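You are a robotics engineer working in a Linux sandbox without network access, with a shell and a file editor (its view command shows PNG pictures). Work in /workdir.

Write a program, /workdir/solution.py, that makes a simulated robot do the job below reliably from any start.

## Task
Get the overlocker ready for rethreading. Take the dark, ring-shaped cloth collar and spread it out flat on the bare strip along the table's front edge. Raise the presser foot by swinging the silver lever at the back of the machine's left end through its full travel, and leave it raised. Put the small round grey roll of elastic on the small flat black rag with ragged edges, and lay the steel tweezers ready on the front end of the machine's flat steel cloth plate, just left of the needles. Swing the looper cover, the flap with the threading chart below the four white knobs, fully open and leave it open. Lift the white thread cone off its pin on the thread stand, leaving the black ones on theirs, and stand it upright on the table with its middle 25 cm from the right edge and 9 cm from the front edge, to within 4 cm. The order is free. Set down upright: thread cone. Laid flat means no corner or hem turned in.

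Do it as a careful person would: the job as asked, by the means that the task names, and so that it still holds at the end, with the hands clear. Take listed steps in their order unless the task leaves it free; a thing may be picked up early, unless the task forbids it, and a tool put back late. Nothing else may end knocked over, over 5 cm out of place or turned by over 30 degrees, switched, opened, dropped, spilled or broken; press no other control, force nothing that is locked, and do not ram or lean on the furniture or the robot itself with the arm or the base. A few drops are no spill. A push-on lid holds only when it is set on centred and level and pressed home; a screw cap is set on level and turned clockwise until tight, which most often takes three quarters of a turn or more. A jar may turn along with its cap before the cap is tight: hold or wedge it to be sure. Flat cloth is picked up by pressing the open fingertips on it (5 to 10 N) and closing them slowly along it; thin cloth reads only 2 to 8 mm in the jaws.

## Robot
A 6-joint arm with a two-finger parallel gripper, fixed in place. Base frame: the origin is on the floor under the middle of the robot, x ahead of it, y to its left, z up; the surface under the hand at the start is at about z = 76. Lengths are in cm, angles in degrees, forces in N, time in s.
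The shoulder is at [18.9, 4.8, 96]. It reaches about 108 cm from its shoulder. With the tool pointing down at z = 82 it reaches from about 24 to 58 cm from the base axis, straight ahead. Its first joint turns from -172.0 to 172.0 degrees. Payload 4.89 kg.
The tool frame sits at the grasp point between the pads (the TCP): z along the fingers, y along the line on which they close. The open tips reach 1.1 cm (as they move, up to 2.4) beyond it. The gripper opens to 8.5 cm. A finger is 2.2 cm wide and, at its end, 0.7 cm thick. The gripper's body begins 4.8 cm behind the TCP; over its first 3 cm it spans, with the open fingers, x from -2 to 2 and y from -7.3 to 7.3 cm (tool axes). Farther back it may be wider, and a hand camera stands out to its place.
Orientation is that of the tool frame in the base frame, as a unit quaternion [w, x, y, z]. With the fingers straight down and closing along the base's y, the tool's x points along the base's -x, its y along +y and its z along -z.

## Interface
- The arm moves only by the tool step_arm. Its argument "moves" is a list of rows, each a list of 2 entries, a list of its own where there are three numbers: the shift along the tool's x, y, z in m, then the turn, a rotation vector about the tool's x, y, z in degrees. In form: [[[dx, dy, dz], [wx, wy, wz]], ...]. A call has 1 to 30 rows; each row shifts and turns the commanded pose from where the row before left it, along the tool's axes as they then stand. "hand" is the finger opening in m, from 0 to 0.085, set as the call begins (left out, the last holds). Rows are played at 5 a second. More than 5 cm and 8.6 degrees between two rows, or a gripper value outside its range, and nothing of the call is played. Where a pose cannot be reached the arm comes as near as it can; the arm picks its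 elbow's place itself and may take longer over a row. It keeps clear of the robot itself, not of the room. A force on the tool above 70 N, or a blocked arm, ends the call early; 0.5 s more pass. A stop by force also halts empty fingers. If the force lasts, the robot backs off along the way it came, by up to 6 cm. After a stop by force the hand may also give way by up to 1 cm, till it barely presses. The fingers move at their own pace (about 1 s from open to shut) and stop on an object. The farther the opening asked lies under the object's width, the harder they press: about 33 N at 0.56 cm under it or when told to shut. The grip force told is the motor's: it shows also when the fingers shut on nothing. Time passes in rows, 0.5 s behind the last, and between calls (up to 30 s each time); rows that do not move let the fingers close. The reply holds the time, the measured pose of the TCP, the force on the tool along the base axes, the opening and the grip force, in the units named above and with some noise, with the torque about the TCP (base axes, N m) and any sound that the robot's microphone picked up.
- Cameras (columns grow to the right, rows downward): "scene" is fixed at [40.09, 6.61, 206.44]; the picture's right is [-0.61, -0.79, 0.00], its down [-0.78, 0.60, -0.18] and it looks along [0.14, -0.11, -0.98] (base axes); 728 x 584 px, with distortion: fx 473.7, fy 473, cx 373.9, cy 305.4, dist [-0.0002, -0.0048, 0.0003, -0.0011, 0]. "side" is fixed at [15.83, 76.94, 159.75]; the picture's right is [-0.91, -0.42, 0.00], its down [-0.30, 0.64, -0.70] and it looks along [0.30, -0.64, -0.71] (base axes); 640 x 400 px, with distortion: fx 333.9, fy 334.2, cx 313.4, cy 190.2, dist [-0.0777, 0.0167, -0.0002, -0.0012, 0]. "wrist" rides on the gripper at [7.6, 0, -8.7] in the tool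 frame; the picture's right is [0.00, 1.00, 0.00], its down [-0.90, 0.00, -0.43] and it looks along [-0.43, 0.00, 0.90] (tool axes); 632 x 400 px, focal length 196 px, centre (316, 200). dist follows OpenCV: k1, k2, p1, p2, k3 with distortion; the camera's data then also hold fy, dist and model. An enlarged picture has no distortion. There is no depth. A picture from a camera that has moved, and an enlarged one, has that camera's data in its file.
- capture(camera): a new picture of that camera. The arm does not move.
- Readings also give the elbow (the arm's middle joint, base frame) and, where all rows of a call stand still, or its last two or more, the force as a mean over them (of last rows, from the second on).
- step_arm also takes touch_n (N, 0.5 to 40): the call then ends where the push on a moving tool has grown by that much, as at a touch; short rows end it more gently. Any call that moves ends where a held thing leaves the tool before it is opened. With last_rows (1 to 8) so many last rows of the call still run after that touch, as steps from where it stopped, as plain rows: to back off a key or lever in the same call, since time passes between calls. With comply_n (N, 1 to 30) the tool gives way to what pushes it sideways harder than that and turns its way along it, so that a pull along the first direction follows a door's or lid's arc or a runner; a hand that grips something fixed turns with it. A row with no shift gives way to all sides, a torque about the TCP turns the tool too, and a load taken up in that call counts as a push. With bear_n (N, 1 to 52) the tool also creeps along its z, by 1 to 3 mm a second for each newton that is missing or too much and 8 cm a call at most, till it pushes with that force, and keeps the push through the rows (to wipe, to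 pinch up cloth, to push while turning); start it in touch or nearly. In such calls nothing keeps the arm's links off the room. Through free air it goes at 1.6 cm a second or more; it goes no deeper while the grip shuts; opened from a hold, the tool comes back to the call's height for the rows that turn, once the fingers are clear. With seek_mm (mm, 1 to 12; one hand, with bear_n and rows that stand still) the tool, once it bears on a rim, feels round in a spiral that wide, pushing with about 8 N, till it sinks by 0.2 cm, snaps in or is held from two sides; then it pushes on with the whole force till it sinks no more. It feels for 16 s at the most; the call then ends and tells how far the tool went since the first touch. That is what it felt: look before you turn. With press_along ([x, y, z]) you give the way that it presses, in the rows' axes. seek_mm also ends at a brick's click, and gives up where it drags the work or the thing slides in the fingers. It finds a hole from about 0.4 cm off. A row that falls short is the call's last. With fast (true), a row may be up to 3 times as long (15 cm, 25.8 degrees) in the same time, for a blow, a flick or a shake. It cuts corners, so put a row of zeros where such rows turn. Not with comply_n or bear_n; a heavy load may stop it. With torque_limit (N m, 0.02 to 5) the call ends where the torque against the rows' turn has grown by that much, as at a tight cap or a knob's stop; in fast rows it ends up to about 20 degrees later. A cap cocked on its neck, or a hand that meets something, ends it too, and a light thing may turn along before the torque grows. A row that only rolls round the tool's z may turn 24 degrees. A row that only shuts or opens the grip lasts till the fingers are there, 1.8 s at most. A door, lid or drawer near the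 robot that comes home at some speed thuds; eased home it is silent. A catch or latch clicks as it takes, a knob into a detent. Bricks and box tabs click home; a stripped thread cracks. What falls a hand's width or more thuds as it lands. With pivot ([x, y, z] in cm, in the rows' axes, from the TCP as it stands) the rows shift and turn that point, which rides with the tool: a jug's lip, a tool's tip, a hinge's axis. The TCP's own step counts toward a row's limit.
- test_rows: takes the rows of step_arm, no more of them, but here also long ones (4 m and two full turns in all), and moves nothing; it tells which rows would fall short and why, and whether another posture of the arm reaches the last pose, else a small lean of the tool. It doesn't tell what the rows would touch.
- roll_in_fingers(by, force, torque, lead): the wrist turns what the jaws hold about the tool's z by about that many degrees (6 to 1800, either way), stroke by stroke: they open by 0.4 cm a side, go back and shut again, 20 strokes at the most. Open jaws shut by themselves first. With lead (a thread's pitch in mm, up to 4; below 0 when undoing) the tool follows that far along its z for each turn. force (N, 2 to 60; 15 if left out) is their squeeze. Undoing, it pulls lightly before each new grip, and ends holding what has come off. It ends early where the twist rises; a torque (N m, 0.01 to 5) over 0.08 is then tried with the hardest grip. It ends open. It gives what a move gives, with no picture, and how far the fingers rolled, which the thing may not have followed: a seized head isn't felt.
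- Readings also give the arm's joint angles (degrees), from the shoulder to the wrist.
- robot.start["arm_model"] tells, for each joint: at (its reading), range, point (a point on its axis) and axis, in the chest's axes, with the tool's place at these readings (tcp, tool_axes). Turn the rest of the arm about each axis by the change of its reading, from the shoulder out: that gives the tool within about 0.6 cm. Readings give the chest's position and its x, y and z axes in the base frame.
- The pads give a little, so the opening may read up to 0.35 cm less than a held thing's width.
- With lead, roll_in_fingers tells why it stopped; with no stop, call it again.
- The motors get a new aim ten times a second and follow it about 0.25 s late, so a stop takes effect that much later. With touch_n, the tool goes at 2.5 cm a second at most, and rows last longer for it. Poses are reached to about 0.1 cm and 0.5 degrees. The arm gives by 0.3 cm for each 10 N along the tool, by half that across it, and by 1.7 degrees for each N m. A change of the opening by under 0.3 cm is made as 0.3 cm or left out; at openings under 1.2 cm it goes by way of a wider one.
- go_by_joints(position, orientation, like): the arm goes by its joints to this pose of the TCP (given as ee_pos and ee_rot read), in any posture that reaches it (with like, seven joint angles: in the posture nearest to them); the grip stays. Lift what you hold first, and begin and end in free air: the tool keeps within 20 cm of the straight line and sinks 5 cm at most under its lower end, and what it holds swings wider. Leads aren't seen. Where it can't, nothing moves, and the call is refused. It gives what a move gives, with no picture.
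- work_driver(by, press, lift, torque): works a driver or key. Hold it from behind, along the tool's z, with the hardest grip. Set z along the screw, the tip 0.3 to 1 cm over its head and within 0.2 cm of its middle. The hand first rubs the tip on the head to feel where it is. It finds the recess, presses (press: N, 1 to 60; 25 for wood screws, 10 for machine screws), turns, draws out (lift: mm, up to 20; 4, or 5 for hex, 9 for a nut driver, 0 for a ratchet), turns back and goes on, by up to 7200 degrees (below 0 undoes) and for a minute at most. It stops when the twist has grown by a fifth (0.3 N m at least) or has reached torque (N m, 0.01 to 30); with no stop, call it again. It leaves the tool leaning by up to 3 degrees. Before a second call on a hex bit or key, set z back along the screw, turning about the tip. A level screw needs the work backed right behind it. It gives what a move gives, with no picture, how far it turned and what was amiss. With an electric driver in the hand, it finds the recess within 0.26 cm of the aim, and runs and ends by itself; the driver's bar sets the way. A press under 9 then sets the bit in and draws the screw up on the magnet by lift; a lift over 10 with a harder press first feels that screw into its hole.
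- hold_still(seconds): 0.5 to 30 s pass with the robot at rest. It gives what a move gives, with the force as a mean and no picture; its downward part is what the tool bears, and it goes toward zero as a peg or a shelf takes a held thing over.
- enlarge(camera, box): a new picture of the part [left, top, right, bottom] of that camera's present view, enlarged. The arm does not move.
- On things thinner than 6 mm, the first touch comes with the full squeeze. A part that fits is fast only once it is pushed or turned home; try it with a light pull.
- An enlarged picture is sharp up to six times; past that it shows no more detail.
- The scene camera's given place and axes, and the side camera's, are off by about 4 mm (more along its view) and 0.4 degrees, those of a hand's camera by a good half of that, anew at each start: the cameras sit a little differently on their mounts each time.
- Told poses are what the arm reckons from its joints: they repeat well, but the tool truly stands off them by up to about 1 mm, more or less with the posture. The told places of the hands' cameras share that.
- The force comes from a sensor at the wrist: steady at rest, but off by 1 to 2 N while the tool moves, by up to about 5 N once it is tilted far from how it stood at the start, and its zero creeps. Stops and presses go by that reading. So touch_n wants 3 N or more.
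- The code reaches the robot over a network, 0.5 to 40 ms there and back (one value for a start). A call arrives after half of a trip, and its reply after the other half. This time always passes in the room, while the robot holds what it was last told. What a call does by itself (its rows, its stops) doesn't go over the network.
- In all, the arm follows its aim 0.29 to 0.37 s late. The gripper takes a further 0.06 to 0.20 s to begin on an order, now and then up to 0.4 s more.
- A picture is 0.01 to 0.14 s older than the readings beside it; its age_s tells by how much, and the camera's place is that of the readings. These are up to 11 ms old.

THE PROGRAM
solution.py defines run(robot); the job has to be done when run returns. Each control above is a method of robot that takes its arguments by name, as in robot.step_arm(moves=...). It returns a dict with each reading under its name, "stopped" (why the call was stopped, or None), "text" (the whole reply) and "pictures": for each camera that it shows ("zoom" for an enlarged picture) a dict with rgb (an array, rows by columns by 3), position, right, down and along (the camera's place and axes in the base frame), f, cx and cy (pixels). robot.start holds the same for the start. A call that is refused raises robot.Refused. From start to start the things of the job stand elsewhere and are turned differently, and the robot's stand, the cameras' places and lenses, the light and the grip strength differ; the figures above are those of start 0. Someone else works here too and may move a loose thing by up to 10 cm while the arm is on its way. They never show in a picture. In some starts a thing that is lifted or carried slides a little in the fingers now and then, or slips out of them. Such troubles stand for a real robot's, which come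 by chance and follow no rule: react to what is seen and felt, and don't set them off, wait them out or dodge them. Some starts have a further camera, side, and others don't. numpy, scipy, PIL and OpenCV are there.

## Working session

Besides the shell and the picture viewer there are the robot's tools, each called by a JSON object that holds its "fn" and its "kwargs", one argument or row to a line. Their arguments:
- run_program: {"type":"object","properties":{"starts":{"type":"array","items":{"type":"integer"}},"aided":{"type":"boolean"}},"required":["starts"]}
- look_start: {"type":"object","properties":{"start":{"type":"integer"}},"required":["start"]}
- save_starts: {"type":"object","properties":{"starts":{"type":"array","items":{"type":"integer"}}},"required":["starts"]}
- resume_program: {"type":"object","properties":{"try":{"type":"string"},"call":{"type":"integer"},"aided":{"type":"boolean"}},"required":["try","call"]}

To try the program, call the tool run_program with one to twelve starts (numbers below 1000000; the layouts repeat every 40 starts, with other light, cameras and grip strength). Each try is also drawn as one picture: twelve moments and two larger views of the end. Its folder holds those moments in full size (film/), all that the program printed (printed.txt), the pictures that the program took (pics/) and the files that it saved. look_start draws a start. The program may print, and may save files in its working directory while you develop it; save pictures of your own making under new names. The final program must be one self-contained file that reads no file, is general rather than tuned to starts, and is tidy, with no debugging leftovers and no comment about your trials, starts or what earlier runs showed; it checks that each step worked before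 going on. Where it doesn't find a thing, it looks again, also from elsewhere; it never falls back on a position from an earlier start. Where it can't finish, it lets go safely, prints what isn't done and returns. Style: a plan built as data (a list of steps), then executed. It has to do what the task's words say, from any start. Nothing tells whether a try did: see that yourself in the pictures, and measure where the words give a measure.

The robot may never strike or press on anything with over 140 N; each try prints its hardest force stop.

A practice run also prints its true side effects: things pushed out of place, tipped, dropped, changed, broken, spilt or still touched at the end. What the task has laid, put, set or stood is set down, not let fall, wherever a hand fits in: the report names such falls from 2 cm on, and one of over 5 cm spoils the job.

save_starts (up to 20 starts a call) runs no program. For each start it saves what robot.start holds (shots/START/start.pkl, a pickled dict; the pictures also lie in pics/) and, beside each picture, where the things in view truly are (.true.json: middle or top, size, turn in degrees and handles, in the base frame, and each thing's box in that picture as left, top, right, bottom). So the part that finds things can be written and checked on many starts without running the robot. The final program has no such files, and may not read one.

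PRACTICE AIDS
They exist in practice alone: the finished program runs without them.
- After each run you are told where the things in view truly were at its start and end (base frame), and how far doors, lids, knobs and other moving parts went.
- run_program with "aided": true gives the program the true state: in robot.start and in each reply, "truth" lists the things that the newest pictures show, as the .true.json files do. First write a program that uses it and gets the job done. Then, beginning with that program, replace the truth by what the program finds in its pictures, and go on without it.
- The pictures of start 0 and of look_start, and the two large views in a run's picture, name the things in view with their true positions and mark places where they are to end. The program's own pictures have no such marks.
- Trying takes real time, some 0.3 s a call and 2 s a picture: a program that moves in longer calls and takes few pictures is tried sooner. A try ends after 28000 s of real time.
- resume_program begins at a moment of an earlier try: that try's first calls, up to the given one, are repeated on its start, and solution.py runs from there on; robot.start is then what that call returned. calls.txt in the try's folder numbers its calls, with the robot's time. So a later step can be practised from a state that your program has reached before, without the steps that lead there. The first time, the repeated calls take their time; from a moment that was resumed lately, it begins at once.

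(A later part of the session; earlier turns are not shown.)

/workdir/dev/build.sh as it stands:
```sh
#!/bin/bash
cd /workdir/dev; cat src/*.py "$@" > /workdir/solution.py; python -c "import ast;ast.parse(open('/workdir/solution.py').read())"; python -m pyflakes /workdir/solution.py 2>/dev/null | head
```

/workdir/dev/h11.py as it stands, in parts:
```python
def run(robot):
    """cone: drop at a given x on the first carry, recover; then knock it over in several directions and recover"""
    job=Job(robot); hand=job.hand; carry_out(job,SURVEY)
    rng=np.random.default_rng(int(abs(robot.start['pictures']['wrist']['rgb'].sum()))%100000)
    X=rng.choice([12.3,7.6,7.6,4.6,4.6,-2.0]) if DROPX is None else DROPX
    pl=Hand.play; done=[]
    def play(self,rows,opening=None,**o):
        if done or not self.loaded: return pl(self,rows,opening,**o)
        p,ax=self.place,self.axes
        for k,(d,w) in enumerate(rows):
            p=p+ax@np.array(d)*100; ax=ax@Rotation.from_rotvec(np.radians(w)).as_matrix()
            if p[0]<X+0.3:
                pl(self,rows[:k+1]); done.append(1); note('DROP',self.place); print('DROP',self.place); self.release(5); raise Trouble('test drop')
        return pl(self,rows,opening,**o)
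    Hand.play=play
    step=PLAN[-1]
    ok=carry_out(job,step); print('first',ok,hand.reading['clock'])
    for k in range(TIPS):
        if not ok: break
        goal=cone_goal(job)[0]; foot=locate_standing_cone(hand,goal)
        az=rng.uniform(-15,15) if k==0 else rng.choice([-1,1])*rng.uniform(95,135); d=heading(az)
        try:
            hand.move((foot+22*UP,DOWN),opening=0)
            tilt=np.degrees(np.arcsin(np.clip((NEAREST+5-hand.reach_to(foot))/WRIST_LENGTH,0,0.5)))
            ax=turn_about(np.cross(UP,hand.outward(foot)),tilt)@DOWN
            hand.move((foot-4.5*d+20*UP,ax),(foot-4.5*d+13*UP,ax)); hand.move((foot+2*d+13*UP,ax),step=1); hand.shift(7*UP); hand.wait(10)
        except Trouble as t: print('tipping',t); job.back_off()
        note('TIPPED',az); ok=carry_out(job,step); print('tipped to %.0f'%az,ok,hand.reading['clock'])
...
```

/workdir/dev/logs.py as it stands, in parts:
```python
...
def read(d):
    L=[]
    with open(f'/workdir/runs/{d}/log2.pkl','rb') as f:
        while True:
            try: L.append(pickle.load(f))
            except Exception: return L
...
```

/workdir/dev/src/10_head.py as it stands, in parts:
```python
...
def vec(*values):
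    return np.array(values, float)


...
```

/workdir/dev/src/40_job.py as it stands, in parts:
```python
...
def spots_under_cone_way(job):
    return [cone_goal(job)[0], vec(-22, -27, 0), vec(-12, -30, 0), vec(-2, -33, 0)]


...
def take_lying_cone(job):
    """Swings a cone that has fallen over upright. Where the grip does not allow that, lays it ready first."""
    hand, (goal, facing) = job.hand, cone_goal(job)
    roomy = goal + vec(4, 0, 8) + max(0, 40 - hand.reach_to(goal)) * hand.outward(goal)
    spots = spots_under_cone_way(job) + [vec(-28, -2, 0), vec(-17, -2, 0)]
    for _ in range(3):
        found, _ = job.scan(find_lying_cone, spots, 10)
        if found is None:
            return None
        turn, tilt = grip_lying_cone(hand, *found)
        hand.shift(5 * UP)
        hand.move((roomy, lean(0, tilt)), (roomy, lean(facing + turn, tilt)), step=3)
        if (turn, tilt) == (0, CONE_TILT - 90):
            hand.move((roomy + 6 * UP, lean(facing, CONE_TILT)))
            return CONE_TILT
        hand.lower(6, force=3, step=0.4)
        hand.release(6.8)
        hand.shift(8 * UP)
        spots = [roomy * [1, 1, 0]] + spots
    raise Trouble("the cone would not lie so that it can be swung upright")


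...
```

{"fn": "run_program", "kwargs": {
  "starts": [12,35,4,20,6]
}}

```text
start 12: the program ran to its end; ended at 284 s after 180 calls; force stops 0; side effects: none; picture: runs/043_start12/film.png
truly, at the start (base frame, cm): collar middle [63.3, 28.1, 80.2], its own corners [[61.8, 30.7, 76.1], [60.1, 23.6, 77.1], [66.8, 23.4, 82.6], [68.8, 32.5, 76.3]], 67% lying open; sewing table front top [35.5, 21.0, 76.0], turned -90.0 degrees; foot lifter lever middle [83.0, 24.8, 95.0], turned to -0.0 degrees (shut 0.0, open 40.0); elastic roll middle [51.7, 5.2, 76.6], turned 167.0 degrees; rag middle [60.3, -17.3, 76.2], its own corners [[58.2, -8.6, 76.1], [55.4, -23.9, 76.2], [66.0, -24.8, 76.1], [64.4, -10.1, 76.1]], 100% lying open; tweezers middle [57.2, 2.6, 76.4], turned -82.0 degrees; cloth plate top [66.0, 23.0, 82.5], turned -90.0 degrees; looper cover middle [66.7, 6.7, 84.5], turned to -0.0 degrees (shut 0.0, open 80.0); part-used thread cone middle [78.2, -27.4, 98.4], turned -30.0 degrees; lamp head middle [65.2, 17.8, 108.6], turned to 0.0 degrees (shut -50.0, open 50.0); left needle tension knob middle [65.8, 10.1, 93.7], turned to 0.0 degrees (shut -120.0, open 120.0); foot pressure screw middle [75.8, 19.0, 100.6], turned to 0.0 degrees (shut -180.0, open 180.0); lamp neck middle [74.7, 6.8, 105.2], turned to 0.0 degrees (shut -25.0, open 70.0); right needle tension knob middle [65.8, 6.9, 93.7], turned to 0.0 degrees (shut -120.0, open 120.0); upper looper tension knob middle [65.8, 3.7, 93.7], turned to 0.0 degrees (shut -120.0, open 120.0); oil plug middle [77.4, 9.5, 99.6], turned -90.0 degrees
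truly, at the end (base frame, cm): collar middle [63.3, 28.1, 80.2], its own corners [[61.8, 30.7, 76.1], [60.1, 23.6, 77.1], [66.8, 23.4, 82.6], [68.8, 32.5, 76.3]], 67% lying open; sewing table front top [35.5, 21.0, 76.0], turned -90.0 degrees; foot lifter lever middle [83.0, 24.8, 95.0], turned to -0.0 degrees (shut 0.0, open 40.0); elastic roll middle [51.7, 5.2, 76.6], turned 167.0 degrees; rag middle [60.3, -17.3, 76.2], its own corners [[58.2, -8.6, 76.1], [55.4, -23.9, 76.2], [66.0, -24.8, 76.1], [64.4, -10.1, 76.1]], 100% lying open; tweezers middle [57.2, 2.6, 76.4], turned -82.0 degrees; cloth plate top [66.0, 23.0, 82.5], turned -90.0 degrees; looper cover middle [66.7, 6.7, 84.5], turned to -0.0 degrees (shut 0.0, open 80.0); part-used thread cone middle [31.9, -14.6, 82.4], turned 71.0 degrees; tweezers arm middle [56.6, 2.8, 76.4], turned to -0.0 degrees (shut 0.0, open 4.0)
truly, parts that move: foot lifter lever turns from 0 (shut) to 40 (open) degrees: -0 at the start, -0 to -0 on the way, -0 at the end; looper cover turns from 0 (shut) to 80 (open) degrees: -0 at the start, -0 to -0 on the way, -0 at the end; lamp head turns from -50 (shut) to 50 (open) degrees: 0 at the start, 0 to 0 on the way, 0 at the end; left needle tension knob turns from -120 (shut) to 120 (open) degrees: 0 at the start, 0 to 0 on the way, 0 at the end; foot pressure screw turns from -180 (shut) to 180 (open) degrees: 0 at the start, 0 to 0 on the way, 0 at the end; lamp neck turns from -25 (shut) to 70 (open) degrees: 0 at the start, 0 to 0 on the way, 0 at the end; right needle tension knob turns from -120 (shut) to 120 (open) degrees: 0 at the start, 0 to 0 on the way, 0 at the end; upper looper tension knob turns from -120 (shut) to 120 (open) degrees: 0 at the start, 0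 to 0 on the way, 0 at the end
DROP [ 12.63 -33.92  40.39]
stand the white cone on the table: Trouble('test drop')
first True 85.7
tipped to 5 True 154.4
stand the white cone on the table: Trouble('stopped in row 27: the held thing left the tool; the commanded pose is now the measured one')
tipped to 110 True 284.4

start 35: the program ran to its end; ended at 344 s after 210 calls; force stops 0; side effects: none; picture: runs/043_start35/film.png
truly, at the start (base frame, cm): collar middle [63.3, -21.9, 80.2], its own corners [[61.8, -19.3, 76.1], [60.1, -26.4, 77.1], [66.8, -26.6, 82.6], [68.8, -17.6, 76.3]], 67% lying open; sewing table front top [35.5, -29.0, 76.0], turned -90.0 degrees; foot lifter lever middle [83.0, -25.2, 95.0], turned to -0.0 degrees (shut 0.0, open 40.0); elastic roll middle [43.7, -49.5, 76.6], turned -17.0 degrees; rag middle [60.2, -67.3, 76.2], its own corners [[58.2, -58.6, 76.1], [55.3, -73.9, 76.2], [65.9, -74.8, 76.1], [64.4, -60.1, 76.1]], 100% lying open; tweezers middle [52.9, -51.6, 76.4], turned -117.0 degrees; cloth plate top [66.0, -27.0, 82.5], turned -90.0 degrees; looper cover middle [66.7, -43.4, 84.5], turned to -0.0 degrees (shut 0.0, open 80.0); part-used thread cone middle [78.2, -77.4, 98.4], turned -30.0 degrees
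truly, at the end (base frame, cm): collar middle [63.3, -21.9, 80.2], its own corners [[61.8, -19.3, 76.1], [60.1, -26.4, 77.1], [66.8, -26.6, 82.6], [68.8, -17.6, 76.3]], 67% lying open; sewing table front top [35.5, -29.0, 76.0], turned -90.0 degrees; foot lifter lever middle [83.0, -25.2, 95.0], turned to -0.0 degrees (shut 0.0, open 40.0); elastic roll middle [43.7, -49.5, 76.6], turned -17.0 degrees; rag middle [60.2, -67.3, 76.2], its own corners [[58.2, -58.6, 76.1], [55.3, -73.9, 76.2], [65.9, -74.8, 76.1], [64.4, -60.1, 76.1]], 100% lying open; tweezers middle [52.9, -51.6, 76.4], turned -117.0 degrees; cloth plate top [66.0, -27.0, 82.5], turned -90.0 degrees; looper cover middle [66.7, -43.4, 84.5], turned to -0.0 degrees (shut 0.0, open 80.0); part-used thread cone middle [29.8, -64.0, 82.4], turned 168.0 degrees; tweezers arm middle [52.4, -51.1, 76.4], turned to -0.0 degrees (shut 0.0, open 4.0)
truly, parts that move: foot lifter lever turns from 0 (shut) to 40 (open) degrees: -0 at the start, -0 to -0 on the way, -0 at the end; looper cover turns from 0 (shut) to 80 (open) degrees: -0 at the start, -0 to -0 on the way, -0 at the end; lamp head turns from -50 (shut) to 50 (open) degrees: 0 at the start, 0 to 0 on the way, 0 at the end; lamp neck turns from -25 (shut) to 70 (open) degrees: 0 at the start, 0 to 0 on the way, 0 at the end; upper looper tension knob turns from -120 (shut) to 120 (open) degrees: 0 at the start, 0 to 0 on the way, 0 at the end; right needle tension knob turns from -120 (shut) to 120 (open) degrees: 0 at the start, 0 to 0 on the way, 0 at the end; lower looper tension knob turns from -120 (shut) to 120 (open) degrees: 0 at the start, 0 to 0 on the way, 0 at the end; needle bar slides from 0 (shut) to 20 (open) mm: 0 at the start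, 0 to 0 on the way, 0 at the end
DROP [  4.19 -32.46  30.14]
stand the white cone on the table: Trouble('test drop')
stand the white cone on the table: Trouble('the white cone was not found')
first True 165.9
tipped to 7 True 238.9
tipped to 114 True 343.9

start 4: the program ran to its end; ended at 557 s after 348 calls; force stops 0; side effects: cone tipped; cone was dropped, not set down; part-used thread cone was let fall 16 cm into its place; picture: runs/043_start4/film.png
truly, at the start (base frame, cm): collar middle [31.9, 57.6, 80.2], its own corners [[29.0, 58.3, 76.1], [32.9, 52.1, 77.1], [37.8, 56.8, 82.6], [32.8, 64.5, 76.3]], 67% lying open; sewing table front top [17.3, 32.9, 76.0], turned -45.0 degrees; foot lifter lever middle [48.2, 69.1, 95.0], turned to -0.0 degrees (shut 0.0, open 40.0); elastic roll middle [47.3, 29.6, 76.6], turned -126.0 degrees; rag middle [61.9, 23.3, 76.2], its own corners [[54.3, 28.0, 76.1], [63.1, 15.2, 76.2], [71.3, 22.0, 76.1], [59.8, 31.4, 76.1]], 100% lying open; tweezers middle [39.1, 22.3, 76.4], turned 28.0 degrees; cloth plate top [37.5, 55.9, 82.5], turned -45.0 degrees; looper cover middle [49.5, 44.8, 84.5], turned to -0.0 degrees (shut 0.0, open 80.0); part-used thread cone middle [81.7, 28.9, 98.4], turned 15.0 degrees; machine thread middle [63.6, 41.4, 106.5]; lamp head middle [40.6, 51.6, 108.6], turned to 0.0 degrees (shut -50.0, open 50.0); needle magnet middle [61.4, 38.1, 98.8], turned -25.0 degrees; lower looper tension knob middle [53.2, 39.8, 93.7], turned to 0.0 degrees (shut -120.0, open 120.0); cone thread middle [75.8, 31.1, 108.8]; lamp neck middle [55.0, 50.6, 105.2], turned to 0.0 degrees (shut -25.0, open 70.0); machine thread middle [62.0, 48.3, 107.5]
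truly, at the end (base frame, cm): collar middle [31.9, 57.6, 80.2], its own corners [[29.0, 58.3, 76.1], [32.9, 52.1, 77.1], [37.8, 56.8, 82.6], [32.8, 64.5, 76.3]], 67% lying open; sewing table front top [17.3, 32.9, 76.0], turned -45.0 degrees; foot lifter lever middle [48.2, 69.1, 95.0], turned to -0.0 degrees (shut 0.0, open 40.0); elastic roll middle [47.3, 29.6, 76.6], turned -126.0 degrees; rag middle [61.9, 23.3, 76.2], its own corners [[54.3, 28.0, 76.1], [63.1, 15.2, 76.2], [71.3, 22.0, 76.1], [59.8, 31.4, 76.1]], 100% lying open; tweezers middle [39.1, 22.3, 76.4], turned 28.0 degrees; cloth plate top [37.5, 55.9, 82.5], turned -45.0 degrees; looper cover middle [49.5, 44.8, 84.5], turned to -0.0 degrees (shut 0.0, open 80.0); part-used thread cone middle [75.3, 23.2, 77.9], turned -9.0 degrees; needle magnet middle [61.4, 38.1, 98.8], turned -25.0 degrees; lower looper tension knob middle [53.2, 39.8, 93.7], turned to 0.0 degrees (shut -120.0, open 120.0); plus key middle [60.4, 35.8, 84.0], slid to -0.0 (shut 0.0, open 0.2); tweezers arm middle [39.2, 21.7, 76.4], turned to -0.0 degrees (shut 0.0, open 4.0); auto key middle [60.4, 35.8, 81.5], slid to -0.0 (shut 0.0, open 0.2); upper looper tension knob middle [51.0, 42.1, 93.7], turned to 0.0 degrees (shut -120.0, open 120.0); machine thread middle [63.6, 41.4, 106.5]
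truly, parts that move: foot lifter lever turns from 0 (shut) to 40 (open) degrees: -0 at the start, -0 to -0 on the way, -0 at the end; looper cover turns from 0 (shut) to 80 (open) degrees: -0 at the start, -0 to -0 on the way, -0 at the end; lamp head turns from -50 (shut) to 50 (open) degrees: 0 at the start, 0 to 0 on the way, 0 at the end; lower looper tension knob turns from -120 (shut) to 120 (open) degrees: 0 at the start, 0 to 0 on the way, 0 at the end; lamp neck turns from -25 (shut) to 70 (open) degrees: 0 at the start, 0 to 0 on the way, 0 at the end; upper looper tension knob turns from -120 (shut) to 120 (open) degrees: 0 at the start, 0 to 0 on the way, 0 at the end; needle bar slides from 0 (shut) to 20 (open) mm: 0 at the start, 0 to 0 on the way, 0 at the end; left needle tension knob turns from -120 (shut) to 120 (open) degrees: 0 at the start, 0 to 0 on the way, 0 at the end
DROP [ -1.74 -37.42  19.35]
stand the white cone on the table: Trouble('test drop')
stand the white cone on the table: Trouble('the white cone was not found')
stand the white cone on the table: Trouble('the white cone was not found')
stand the white cone on the table: Trouble('the white cone was not found')
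stand the white cone on the table: Trouble('the white cone was not found')
stand the white cone on the table: Trouble('the white cone was not found')
stand the white cone on the table: Trouble('the white cone was not found')
first False 557.1

start 20: the program ran to its end; ended at 407 s after 260 calls; force stops 0; side effects: none; picture: runs/043_start20/film.png
truly, at the start (base frame, cm): collar middle [63.3, 28.1, 80.2], its own corners [[61.8, 30.7, 76.1], [60.2, 23.6, 77.1], [66.8, 23.4, 82.6], [68.8, 32.4, 76.3]], 67% lying open; sewing table front top [35.5, 21.0, 76.0], turned -90.0 degrees; foot lifter lever middle [83.0, 24.8, 95.0], turned to -0.0 degrees (shut 0.0, open 40.0); elastic roll middle [50.2, 7.3, 76.6], turned -3.0 degrees; rag middle [60.3, -17.3, 76.2], its own corners [[58.2, -8.6, 76.1], [55.3, -23.9, 76.2], [65.9, -24.8, 76.1], [64.4, -10.1, 76.1]], 100% lying open; tweezers middle [41.9, 7.7, 76.4], turned 72.0 degrees; cloth plate top [66.0, 23.0, 82.5], turned -90.0 degrees; looper cover middle [66.7, 6.6, 84.5], turned to -0.0 degrees (shut 0.0, open 80.0); part-used thread cone middle [78.2, -27.4, 98.4], turned -30.0 degrees; lamp head middle [65.2, 17.8, 108.6], turned to 0.0 degrees (shut -50.0, open 50.0); left needle tension knob middle [65.8, 10.1, 93.7], turned to 0.0 degrees (shut -120.0, open 120.0); right needle tension knob middle [65.8, 6.9, 93.7], turned to 0.0 degrees (shut -120.0, open 120.0); upper looper tension knob middle [65.8, 3.7, 93.7], turned to 0.0 degrees (shut -120.0, open 120.0); lamp neck middle [74.7, 6.8, 105.2], turned to 0.0 degrees (shut -25.0, open 70.0); foot pressure screw middle [75.8, 19.0, 100.6], turned to 0.0 degrees (shut -180.0, open 180.0); lower looper tension knob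 middle [65.8, 0.5, 93.7], turned to 0.0 degrees (shut -120.0, open 120.0)
truly, at the end (base frame, cm): collar middle [63.3, 28.1, 80.2], its own corners [[61.8, 30.7, 76.1], [60.2, 23.6, 77.1], [66.8, 23.4, 82.6], [68.8, 32.4, 76.3]], 67% lying open; sewing table front top [35.5, 21.0, 76.0], turned -90.0 degrees; foot lifter lever middle [83.0, 24.8, 95.0], turned to -0.0 degrees (shut 0.0, open 40.0); elastic roll middle [50.2, 7.3, 76.6], turned -3.0 degrees; rag middle [60.3, -17.3, 76.2], its own corners [[58.2, -8.6, 76.1], [55.3, -23.9, 76.2], [65.9, -24.8, 76.1], [64.4, -10.1, 76.1]], 100% lying open; tweezers middle [41.9, 7.7, 76.4], turned 72.0 degrees; cloth plate top [66.0, 23.0, 82.5], turned -90.0 degrees; looper cover middle [66.7, 6.6, 84.5], turned to -0.0 degrees (shut 0.0, open 80.0); part-used thread cone middle [32.2, -14.4, 82.4], turned -64.0 degrees; tweezers arm middle [42.4, 7.4, 76.4], turned to -0.0 degrees (shut 0.0, open 4.0)
truly, parts that move: foot lifter lever turns from 0 (shut) to 40 (open) degrees: -0 at the start, -0 to -0 on the way, -0 at the end; looper cover turns from 0 (shut) to 80 (open) degrees: -0 at the start, -0 to -0 on the way, -0 at the end; lamp head turns from -50 (shut) to 50 (open) degrees: 0 at the start, 0 to 0 on the way, 0 at the end; left needle tension knob turns from -120 (shut) to 120 (open) degrees: 0 at the start, 0 to 0 on the way, 0 at the end; right needle tension knob turns from -120 (shut) to 120 (open) degrees: 0 at the start, 0 to 0 on the way, 0 at the end; upper looper tension knob turns from -120 (shut) to 120 (open) degrees: 0 at the start, 0 to 0 on the way, 0 at the end; lamp neck turns from -25 (shut) to 70 (open) degrees: 0 at the start, 0 to 0 on the way, 0 at the end; foot pressure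 screw turns from -180 (shut) to 180 (open) degrees: 0 at the start, 0 to 0 on the way, 0 at the end
DROP [ -1.9  -37.32  19.47]
stand the white cone on the table: Trouble('test drop')
first True 135.5
tipped to 15 True 207.7
stand the white cone on the table: Trouble('stopped in row 7: the held thing left the tool; the commanded pose is now the measured one')
stand the white cone on the table: Trouble('stopped in row 3: the held thing left the tool; the commanded pose is now the measured one')
tipped to 125 True 406.5

start 6: the program ran to its end; ended at 299 s after 195 calls; force stops 0; side effects: none; picture: runs/043_start6/film.png
truly, at the start (base frame, cm): collar middle [68.3, -6.9, 80.2], its own corners [[66.8, -4.3, 76.1], [65.1, -11.4, 77.1], [71.8, -11.6, 82.6], [73.8, -2.6, 76.3]], 67% lying open; sewing table front top [40.5, -14.0, 76.0], turned -90.0 degrees; foot lifter lever middle [88.0, -10.2, 95.0], turned to -0.0 degrees (shut 0.0, open 40.0); elastic roll middle [48.2, -33.4, 76.6], turned -60.0 degrees; rag middle [65.2, -52.3, 76.2], its own corners [[63.2, -43.6, 76.1], [60.3, -58.9, 76.2], [70.9, -59.8, 76.1], [69.4, -45.1, 76.1]], 100% lying open; tweezers middle [62.2, -32.4, 76.4], turned -82.0 degrees; cloth plate top [71.0, -12.0, 82.5], turned -90.0 degrees; looper cover middle [71.7, -28.4, 84.5], turned to -0.0 degrees (shut 0.0, open 80.0); part-used thread cone middle [83.2, -62.4, 98.4], turned -30.0 degrees; lamp head middle [70.2, -17.2, 108.6], turned to 0.0 degrees (shut -50.0, open 50.0); machine thread middle [75.8, -43.5, 106.5]; lower looper tension knob middle [70.8, -34.5, 93.7], turned to 0.0 degrees (shut -120.0, open 120.0); upper looper tension knob middle [70.8, -31.3, 93.7], turned to 0.0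 degrees (shut -120.0, open 120.0); right needle tension knob middle [70.8, -28.1, 93.7], turned to 0.0 degrees (shut -120.0, open 120.0); left needle tension knob middle [70.8, -24.9, 93.7], turned to 0.0 degrees (shut -120.0, open 120.0); needle magnet middle [75.4, -41.5, 98.8], turned -70.0 degrees
truly, at the end (base frame, cm): collar middle [68.3, -6.9, 80.2], its own corners [[66.8, -4.3, 76.1], [65.1, -11.4, 77.1], [71.8, -11.6, 82.6], [73.8, -2.6, 76.3]], 67% lying open; sewing table front top [40.5, -14.0, 76.0], turned -90.0 degrees; foot lifter lever middle [88.0, -10.2, 95.0], turned to -0.0 degrees (shut 0.0, open 40.0); elastic roll middle [48.2, -33.4, 76.6], turned -60.0 degrees; rag middle [65.2, -52.3, 76.2], its own corners [[63.2, -43.6, 76.1], [60.3, -58.9, 76.2], [70.9, -59.8, 76.1], [69.4, -45.1, 76.1]], 100% lying open; tweezers middle [62.2, -32.4, 76.4], turned -82.0 degrees; cloth plate top [71.0, -12.0, 82.5], turned -90.0 degrees; looper cover middle [71.7, -28.4, 84.5], turned to -0.0 degrees (shut 0.0, open 80.0); part-used thread cone middle [35.8, -48.6, 82.4], turned -55.0 degrees; tweezers arm middle [61.6, -32.2, 76.4], turned to -0.0 degrees (shut 0.0, open 4.0)
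truly, parts that move: foot lifter lever turns from 0 (shut) to 40 (open) degrees: -0 at the start, -0 to -0 on the way, -0 at the end; looper cover turns from 0 (shut) to 80 (open) degrees: -0 at the start, -0 to -0 on the way, -0 at the end; lamp head turns from -50 (shut) to 50 (open) degrees: 0 at the start, 0 to 0 on the way, 0 at the end; lower looper tension knob turns from -120 (shut) to 120 (open) degrees: 0 at the start, 0 to 0 on the way, 0 at the end; upper looper tension knob turns from -120 (shut) to 120 (open) degrees: 0 at the start, 0 to 0 on the way, 0 at the end; right needle tension knob turns from -120 (shut) to 120 (open) degrees: 0 at the start, 0 to 0 on the way, 0 at the end; left needle tension knob turns from -120 (shut) to 120 (open) degrees: 0 at the start, 0 to 0 on the way, 0 at the end; needle bar slides from 0 (shut) to 20 (open) mm: 0 at the start, 0 to 0 on the way, 0 at the end
DROP [  7.2  -35.21  32.13]
stand the white cone on the table: Trouble('test drop')
stand the white cone on the table: Trouble('the white cone was not found')
first True 161.1
tipped to 10 True 231.4
tipped to 108 True 298.5
```

```bash
cd /workdir; for s in 12 20; do echo == $s; grep -B9 -A8 "left the tool" runs/043_start$s/log.txt | cut -c1-170; done; grep -E "find_cone" runs/043_start35/log.txt | head -32 | cut -c1-60 | paste - - - -
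```

```text
== 12
      play 8 None  [-30.73 -19.81  28.57] F [0.1, -0.8, 0.0] op 0.0 t 187.5 
    find_lying_cone #36 (array([-32.37, -11.22,   2.  ]), array([-0.05,  1.  ,  0.  ]))
      play 3 None  [-29.44 -11.27  19.85] F [0.4, -0.8, 0.6] op 0.0 t 194.1 
    find_lying_cone #37 (array([-32.36, -11.03,   2.  ]), array([-0.09,  1.  ,  0.  ]))
      play 12 6.8  [-32.55  -9.71   7.77] F [0.1, -0.7, 0.7] op 6.8 t 199.8 
      play 10 None {'touch_n': 5} [-32.45  -9.7    2.78] F [0.1, -0.3, 0.5] op 6.8 t 202.5 
      play 4 3  [-32.45  -9.7    2.79] F [0.0, -0.3, 0.6] op 3.64 t 204.6 
    grip_lying_cone #37 (180, -20)
      play 3 None  [-32.46  -9.72   7.78] F [0.1, -0.3, -1.2] op 3.64 t 205.9 
      play 27 None  [-18.85 -24.67   8.02] F [0.3, -0.4, 0.3] op 3.03 t 212.1 stopped in row 27: the held thing left the tool; the commanded pose is
      play 2 None  [-18.84 -24.69   8.02] F [0.4, -0.5, 0.3] op 3.03 t 213.2 
      play 3 5.529999999999999  [-18.84 -24.69   8.02] F [0.1, -0.4, 0.4] op 5.58 t 214.9 
      play 10 None {'touch_n': 15} [-20.45 -26.46  16.63] F [0.2, -0.8, 0.5] op 5.58 t 219.2 
      play 16 None  [-16.96 -24.99  24.05] F [0.0, -0.3, 0.2] op 5.58 t 223.1 
STEP stand the white cone on the table
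      play 7 None  [-13.92 -18.06  30.  ] F [1.0, -1.3, 0.5] op 5.58 t 225.2 
      play 3 None  [ -6.15 -26.57  34.76] F [0.8, -1.1, 0.3] op 5.58 t 226.5 
      play 4 None  [ -0.68 -17.33  34.76] F [1.2, -1.2, 1.0] op 5.58 t 228.1 
== 20
      play 8 None  [-30.48 -19.65  28.59] F [0.3, 0.0, -0.7] op 0.0 t 239.1 
    find_lying_cone #53 (array([-38.08, -13.92,   2.  ]), array([-0.75,  0.67,  0.  ]))
      play 2 None  [-30.71 -15.72  19.89] F [0.0, -0.3, -0.3] op 0.0 t 245.2 
    find_lying_cone #54 (array([-38.08, -13.96,   2.  ]), array([-0.79,  0.61,  0.  ]))
      play 7 6.8  [-39.15 -13.1    7.81] F [-0.2, 1.0, 1.0] op 6.81 t 250.2 
      play 11 None {'touch_n': 5} [-39.11 -13.23   2.73] F [-0.2, 0.5, 0.8] op 6.81 t 253.0 
      play 4 3  [-39.1  -13.23   2.73] F [-0.2, 0.2, 1.0] op 3.68 t 255.0 
    grip_lying_cone #54 (180, -20)
      play 3 None  [-39.14 -13.15   7.77] F [-0.8, 0.1, -0.4] op 3.68 t 256.3 
      play 24 None  [-23.24 -21.91   7.87] F [-0.1, 0.4, 0.7] op 2.99 t 258.1 stopped in row 7: the held thing left the tool; the commanded pose is 
      play 2 None  [-23.23 -21.9    7.86] F [-0.4, 0.7, 0.4] op 2.99 t 259.1 
      play 3 5.49  [-23.23 -21.9    7.86] F [-0.3, 0.7, 0.5] op 5.47 t 260.9 
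      play 10 None {'touch_n': 15} [-20.83 -22.37  16.51] F [-0.2, 0.6, 0.3] op 5.47 t 265.2 
      play 3 None  [-17.02 -22.37  24.01] F [0.2, 0.4, -0.4] op 5.47 t 266.4 
STEP stand the white cone on the table
      play 7 None  [-14.07 -17.99  30.03] F [0.1, -1.0, -2.5] op 5.47 t 268.5 
      play 3 None  [ -6.01 -26.67  34.66] F [-0.2, -0.8, -2.9] op 5.47 t 269.8 
      play 4 None  [ -0.72 -17.23  34.82] F [0.1, -1.5, -3.4] op 5.47 t 271.2 
--
      play 4 None  [-18.67 -24.52  10.89] F [0.2, 0.3, -0.3] op 6.81 t 314.3 
      play 16 None  [-17.56 -24.6   28.52] F [-0.1, 0.0, -0.8] op 6.81 t 318.2 
    find_lying_cone #65 (array([-19.57, -25.47,   2.  ]), array([0.65, 0.76, 0.  ]))
      play 2 None  [-16.7  -25.5   19.91] F [0.0, 0.1, -0.3] op 6.81 t 325.1 
    find_lying_cone #66 (array([-19.43, -25.42,   2.  ]), array([0.66, 0.76, 0.  ]))
      play 8 6.8  [-18.07 -24.02   7.7 ] F [-0.4, -0.5, -0.4] op 6.81 t 329.9 
      play 10 None {'touch_n': 5} [-18.17 -23.96   2.86] F [0.2, -0.1, -0.4] op 6.81 t 332.6 
      play 4 3  [-18.17 -23.96   2.87] F [0.3, 0.2, -0.3] op 3.73 t 335.0 
    grip_lying_cone #66 (0, -23)
      play 3 None  [-18.21 -23.95   7.87] F [0.0, 0.0, -0.6] op 3.04 t 336.2 stopped in row 3: the held thing left the tool; the commanded pose is 
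      play 2 None  [-18.2  -23.95   7.86] F [0.1, -0.2, -0.8] op 3.04 t 337.3 
      play 3 5.54  [-18.2  -23.95   7.86] F [0.0, -0.2, -0.4] op 5.57 t 338.9 
      play 9 None {'touch_n': 15} [-16.38 -21.89  16.29] F [-0.3, 0.0, -0.6] op 5.57 t 343.2 
      play 7 None  [-17.04 -21.88  23.99] F [-0.2, -0.1, -0.3] op 5.57 t 345.2 
STEP stand the white cone on the table
      play 7 None  [-14.06 -17.97  30.02] F [-0.3, -1.4, -2.5] op 5.57 t 347.3 
      play 3 None  [ -6.04 -26.59  34.7 ] F [-0.5, -1.1, -3.2] op 5.57 t 348.5 
      play 4 None  [ -0.65 -17.29  34.79] F [-0.4, -2.0, -3.4] op 5.57 t 350.0 
    find_cone #5 [ 14.41 -32.65  16.03]	    find_cone #8 None	    find_cone #10 None	    find_cone #12 None
    find_cone #14 None	    find_cone #21 None	    find_cone #22 None	    find_cone #23 None
    find_cone #24 None	    find_cone #25 None	    find_cone #26 None	    find_cone #27 None
    find_cone #28 None	    find_cone #30 None	    find_cone #32 [ 12.08 -22.5   12.45]	    find_cone #34 [-33.04 -19.3    0.  ]
    find_cone #35 [-32.93 -19.29  -0.03]	    find_cone #37 None	    find_cone #39 None	    find_cone #41 None
    find_cone #43 None	    find_cone #48 [-33.25 -19.22  -0.02]	    find_cone #49 [-33.24 -19.3    0.1 ]	    find_cone #51 None
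    find_cone #53 None	    find_cone #55 None	    find_cone #57 None	    find_cone #63 [-33.99 -19.54   0.08]
```

```bash
cd /workdir; for d in runs/042_start* runs/043_start*; do grep -B1 -A4 "grip_lying_cone" $d/log.txt | grep -v "^--" | awk -v d=$d '/grip_lying/{printf " %s %s%s ",d,$3,$4; next} /play/{for(i=1;i<=NF;i++) if($i=="op") printf "%s ", $(i+1); if($0~/left the tool/) printf "SLIP "; n++; if(n%5==0) print ""}' ; echo; done | grep -v '^$'; grep -l "left the tool" runs/*/printed.txt | while read f; do echo $f $(grep "left the tool" $f | cut -c1-28 | tr '\n' '|'); done
```

```text
3.72  runs/042_start2 (0,-23) 3.72 3.72 3.72 3.72 
3.72  runs/042_start2 (0,-23) 3.72 3.72 3.72 3.72 
3.71  runs/042_start35 (0,-23) 3.71 3.71 3.71 3.71 
3.72  runs/042_start4 (0,-23) 3.72 3.72 3.72 3.72 
3.69  runs/042_start8 (180,-20) 3.64 3.64 3.64 6.84 
3.72  runs/042_start8 (0,-23) 3.72 3.72 3.72 3.72 
3.72  runs/042_start8 (0,-23) 3.72 3.72 3.72 3.72 
3.73  runs/042_start9 (0,-23) 3.73 3.73 3.73 3.68 
3.73  runs/042_start9 (0,-23) 3.73 3.73 3.73 3.73 
3.71  runs/043_start12 (0,-23) 3.71 3.71 3.71 3.71 
3.64  runs/043_start12 (180,-20) 3.64 3.03 SLIP 3.03 5.58 
3.71  runs/043_start12 (0,-23) 3.71 3.71 3.71 3.71 
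3.73  runs/043_start20 (0,-23) 3.73 3.73 3.73 3.73 
3.68  runs/043_start20 (180,-20) 3.68 2.99 SLIP 2.99 5.47 
3.68  runs/043_start20 (180,-20) 3.68 3.68 3.68 6.81 
3.73  runs/043_start20 (0,-23) 3.04 SLIP 3.04 5.57 5.57 
3.73  runs/043_start20 (0,-23) 3.73 3.73 3.73 3.73 
3.71  runs/043_start35 (0,-23) 3.71 3.71 3.71 3.71 
3.68  runs/043_start35 (180,-20) 3.68 3.68 3.68 6.87 
3.71  runs/043_start35 (0,-23) 3.71 3.71 3.71 3.71 
3.72  runs/043_start6 (0,-23) 3.72 3.72 3.72 3.72 
3.72  runs/043_start6 (0,-23) 3.72 3.72 3.72 3.72 
runs/010_start10/printed.txt mv [ 55.7 -26.8 86.9] -> [ |
runs/025_start114/printed.txt stand the white cone on the |
runs/025_start86/printed.txt lay the tweezers on the clot|
runs/036_start44/printed.txt lay the tweezers on the clot|lay the tweezers on the clot|
runs/037_start30/printed.txt put the roll of elastic on t|
runs/038_start30/printed.txt lay the tweezers on the clot|
runs/041_start206/printed.txt lay the tweezers on the clot|
runs/041_start212/printed.txt stand the white cone on the |
runs/041_start235/printed.txt lay the tweezers on the clot|
runs/042_start8/printed.txt stand the white cone on the |
runs/043_start12/printed.txt stand the white cone on the |
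runs/043_start20/printed.txt stand the white cone on the |stand the white cone on the |
```

```bash
cd /workdir/dev; python - <<'E'
p='/workdir/dev/src/40_job.py'; s=open(p).read()
a="spots_under_cone_way(job) + [vec(-28, -2, 0), vec(-17, -2, 0)]"; assert a in s
s=s.replace(a,"spots_under_cone_way(job) + [vec(8, -33, 0), vec(-17, -2, 0), vec(-28, -2, 0)]"); open(p,'w').write(s)
s=open('/workdir/dev/h11.py').read()
s=s.replace("[12.3,7.6,7.6,4.6,4.6,-2.0]","[2,1,0,0,-1,-2.0]").replace("TIPS=2","TIPS=0")
open('/workdir/dev/h11.py','w').write(s)
E
./build.sh devlog.py h11.py; awk 'length>120' src/*.py
```

```text
(no output)
```

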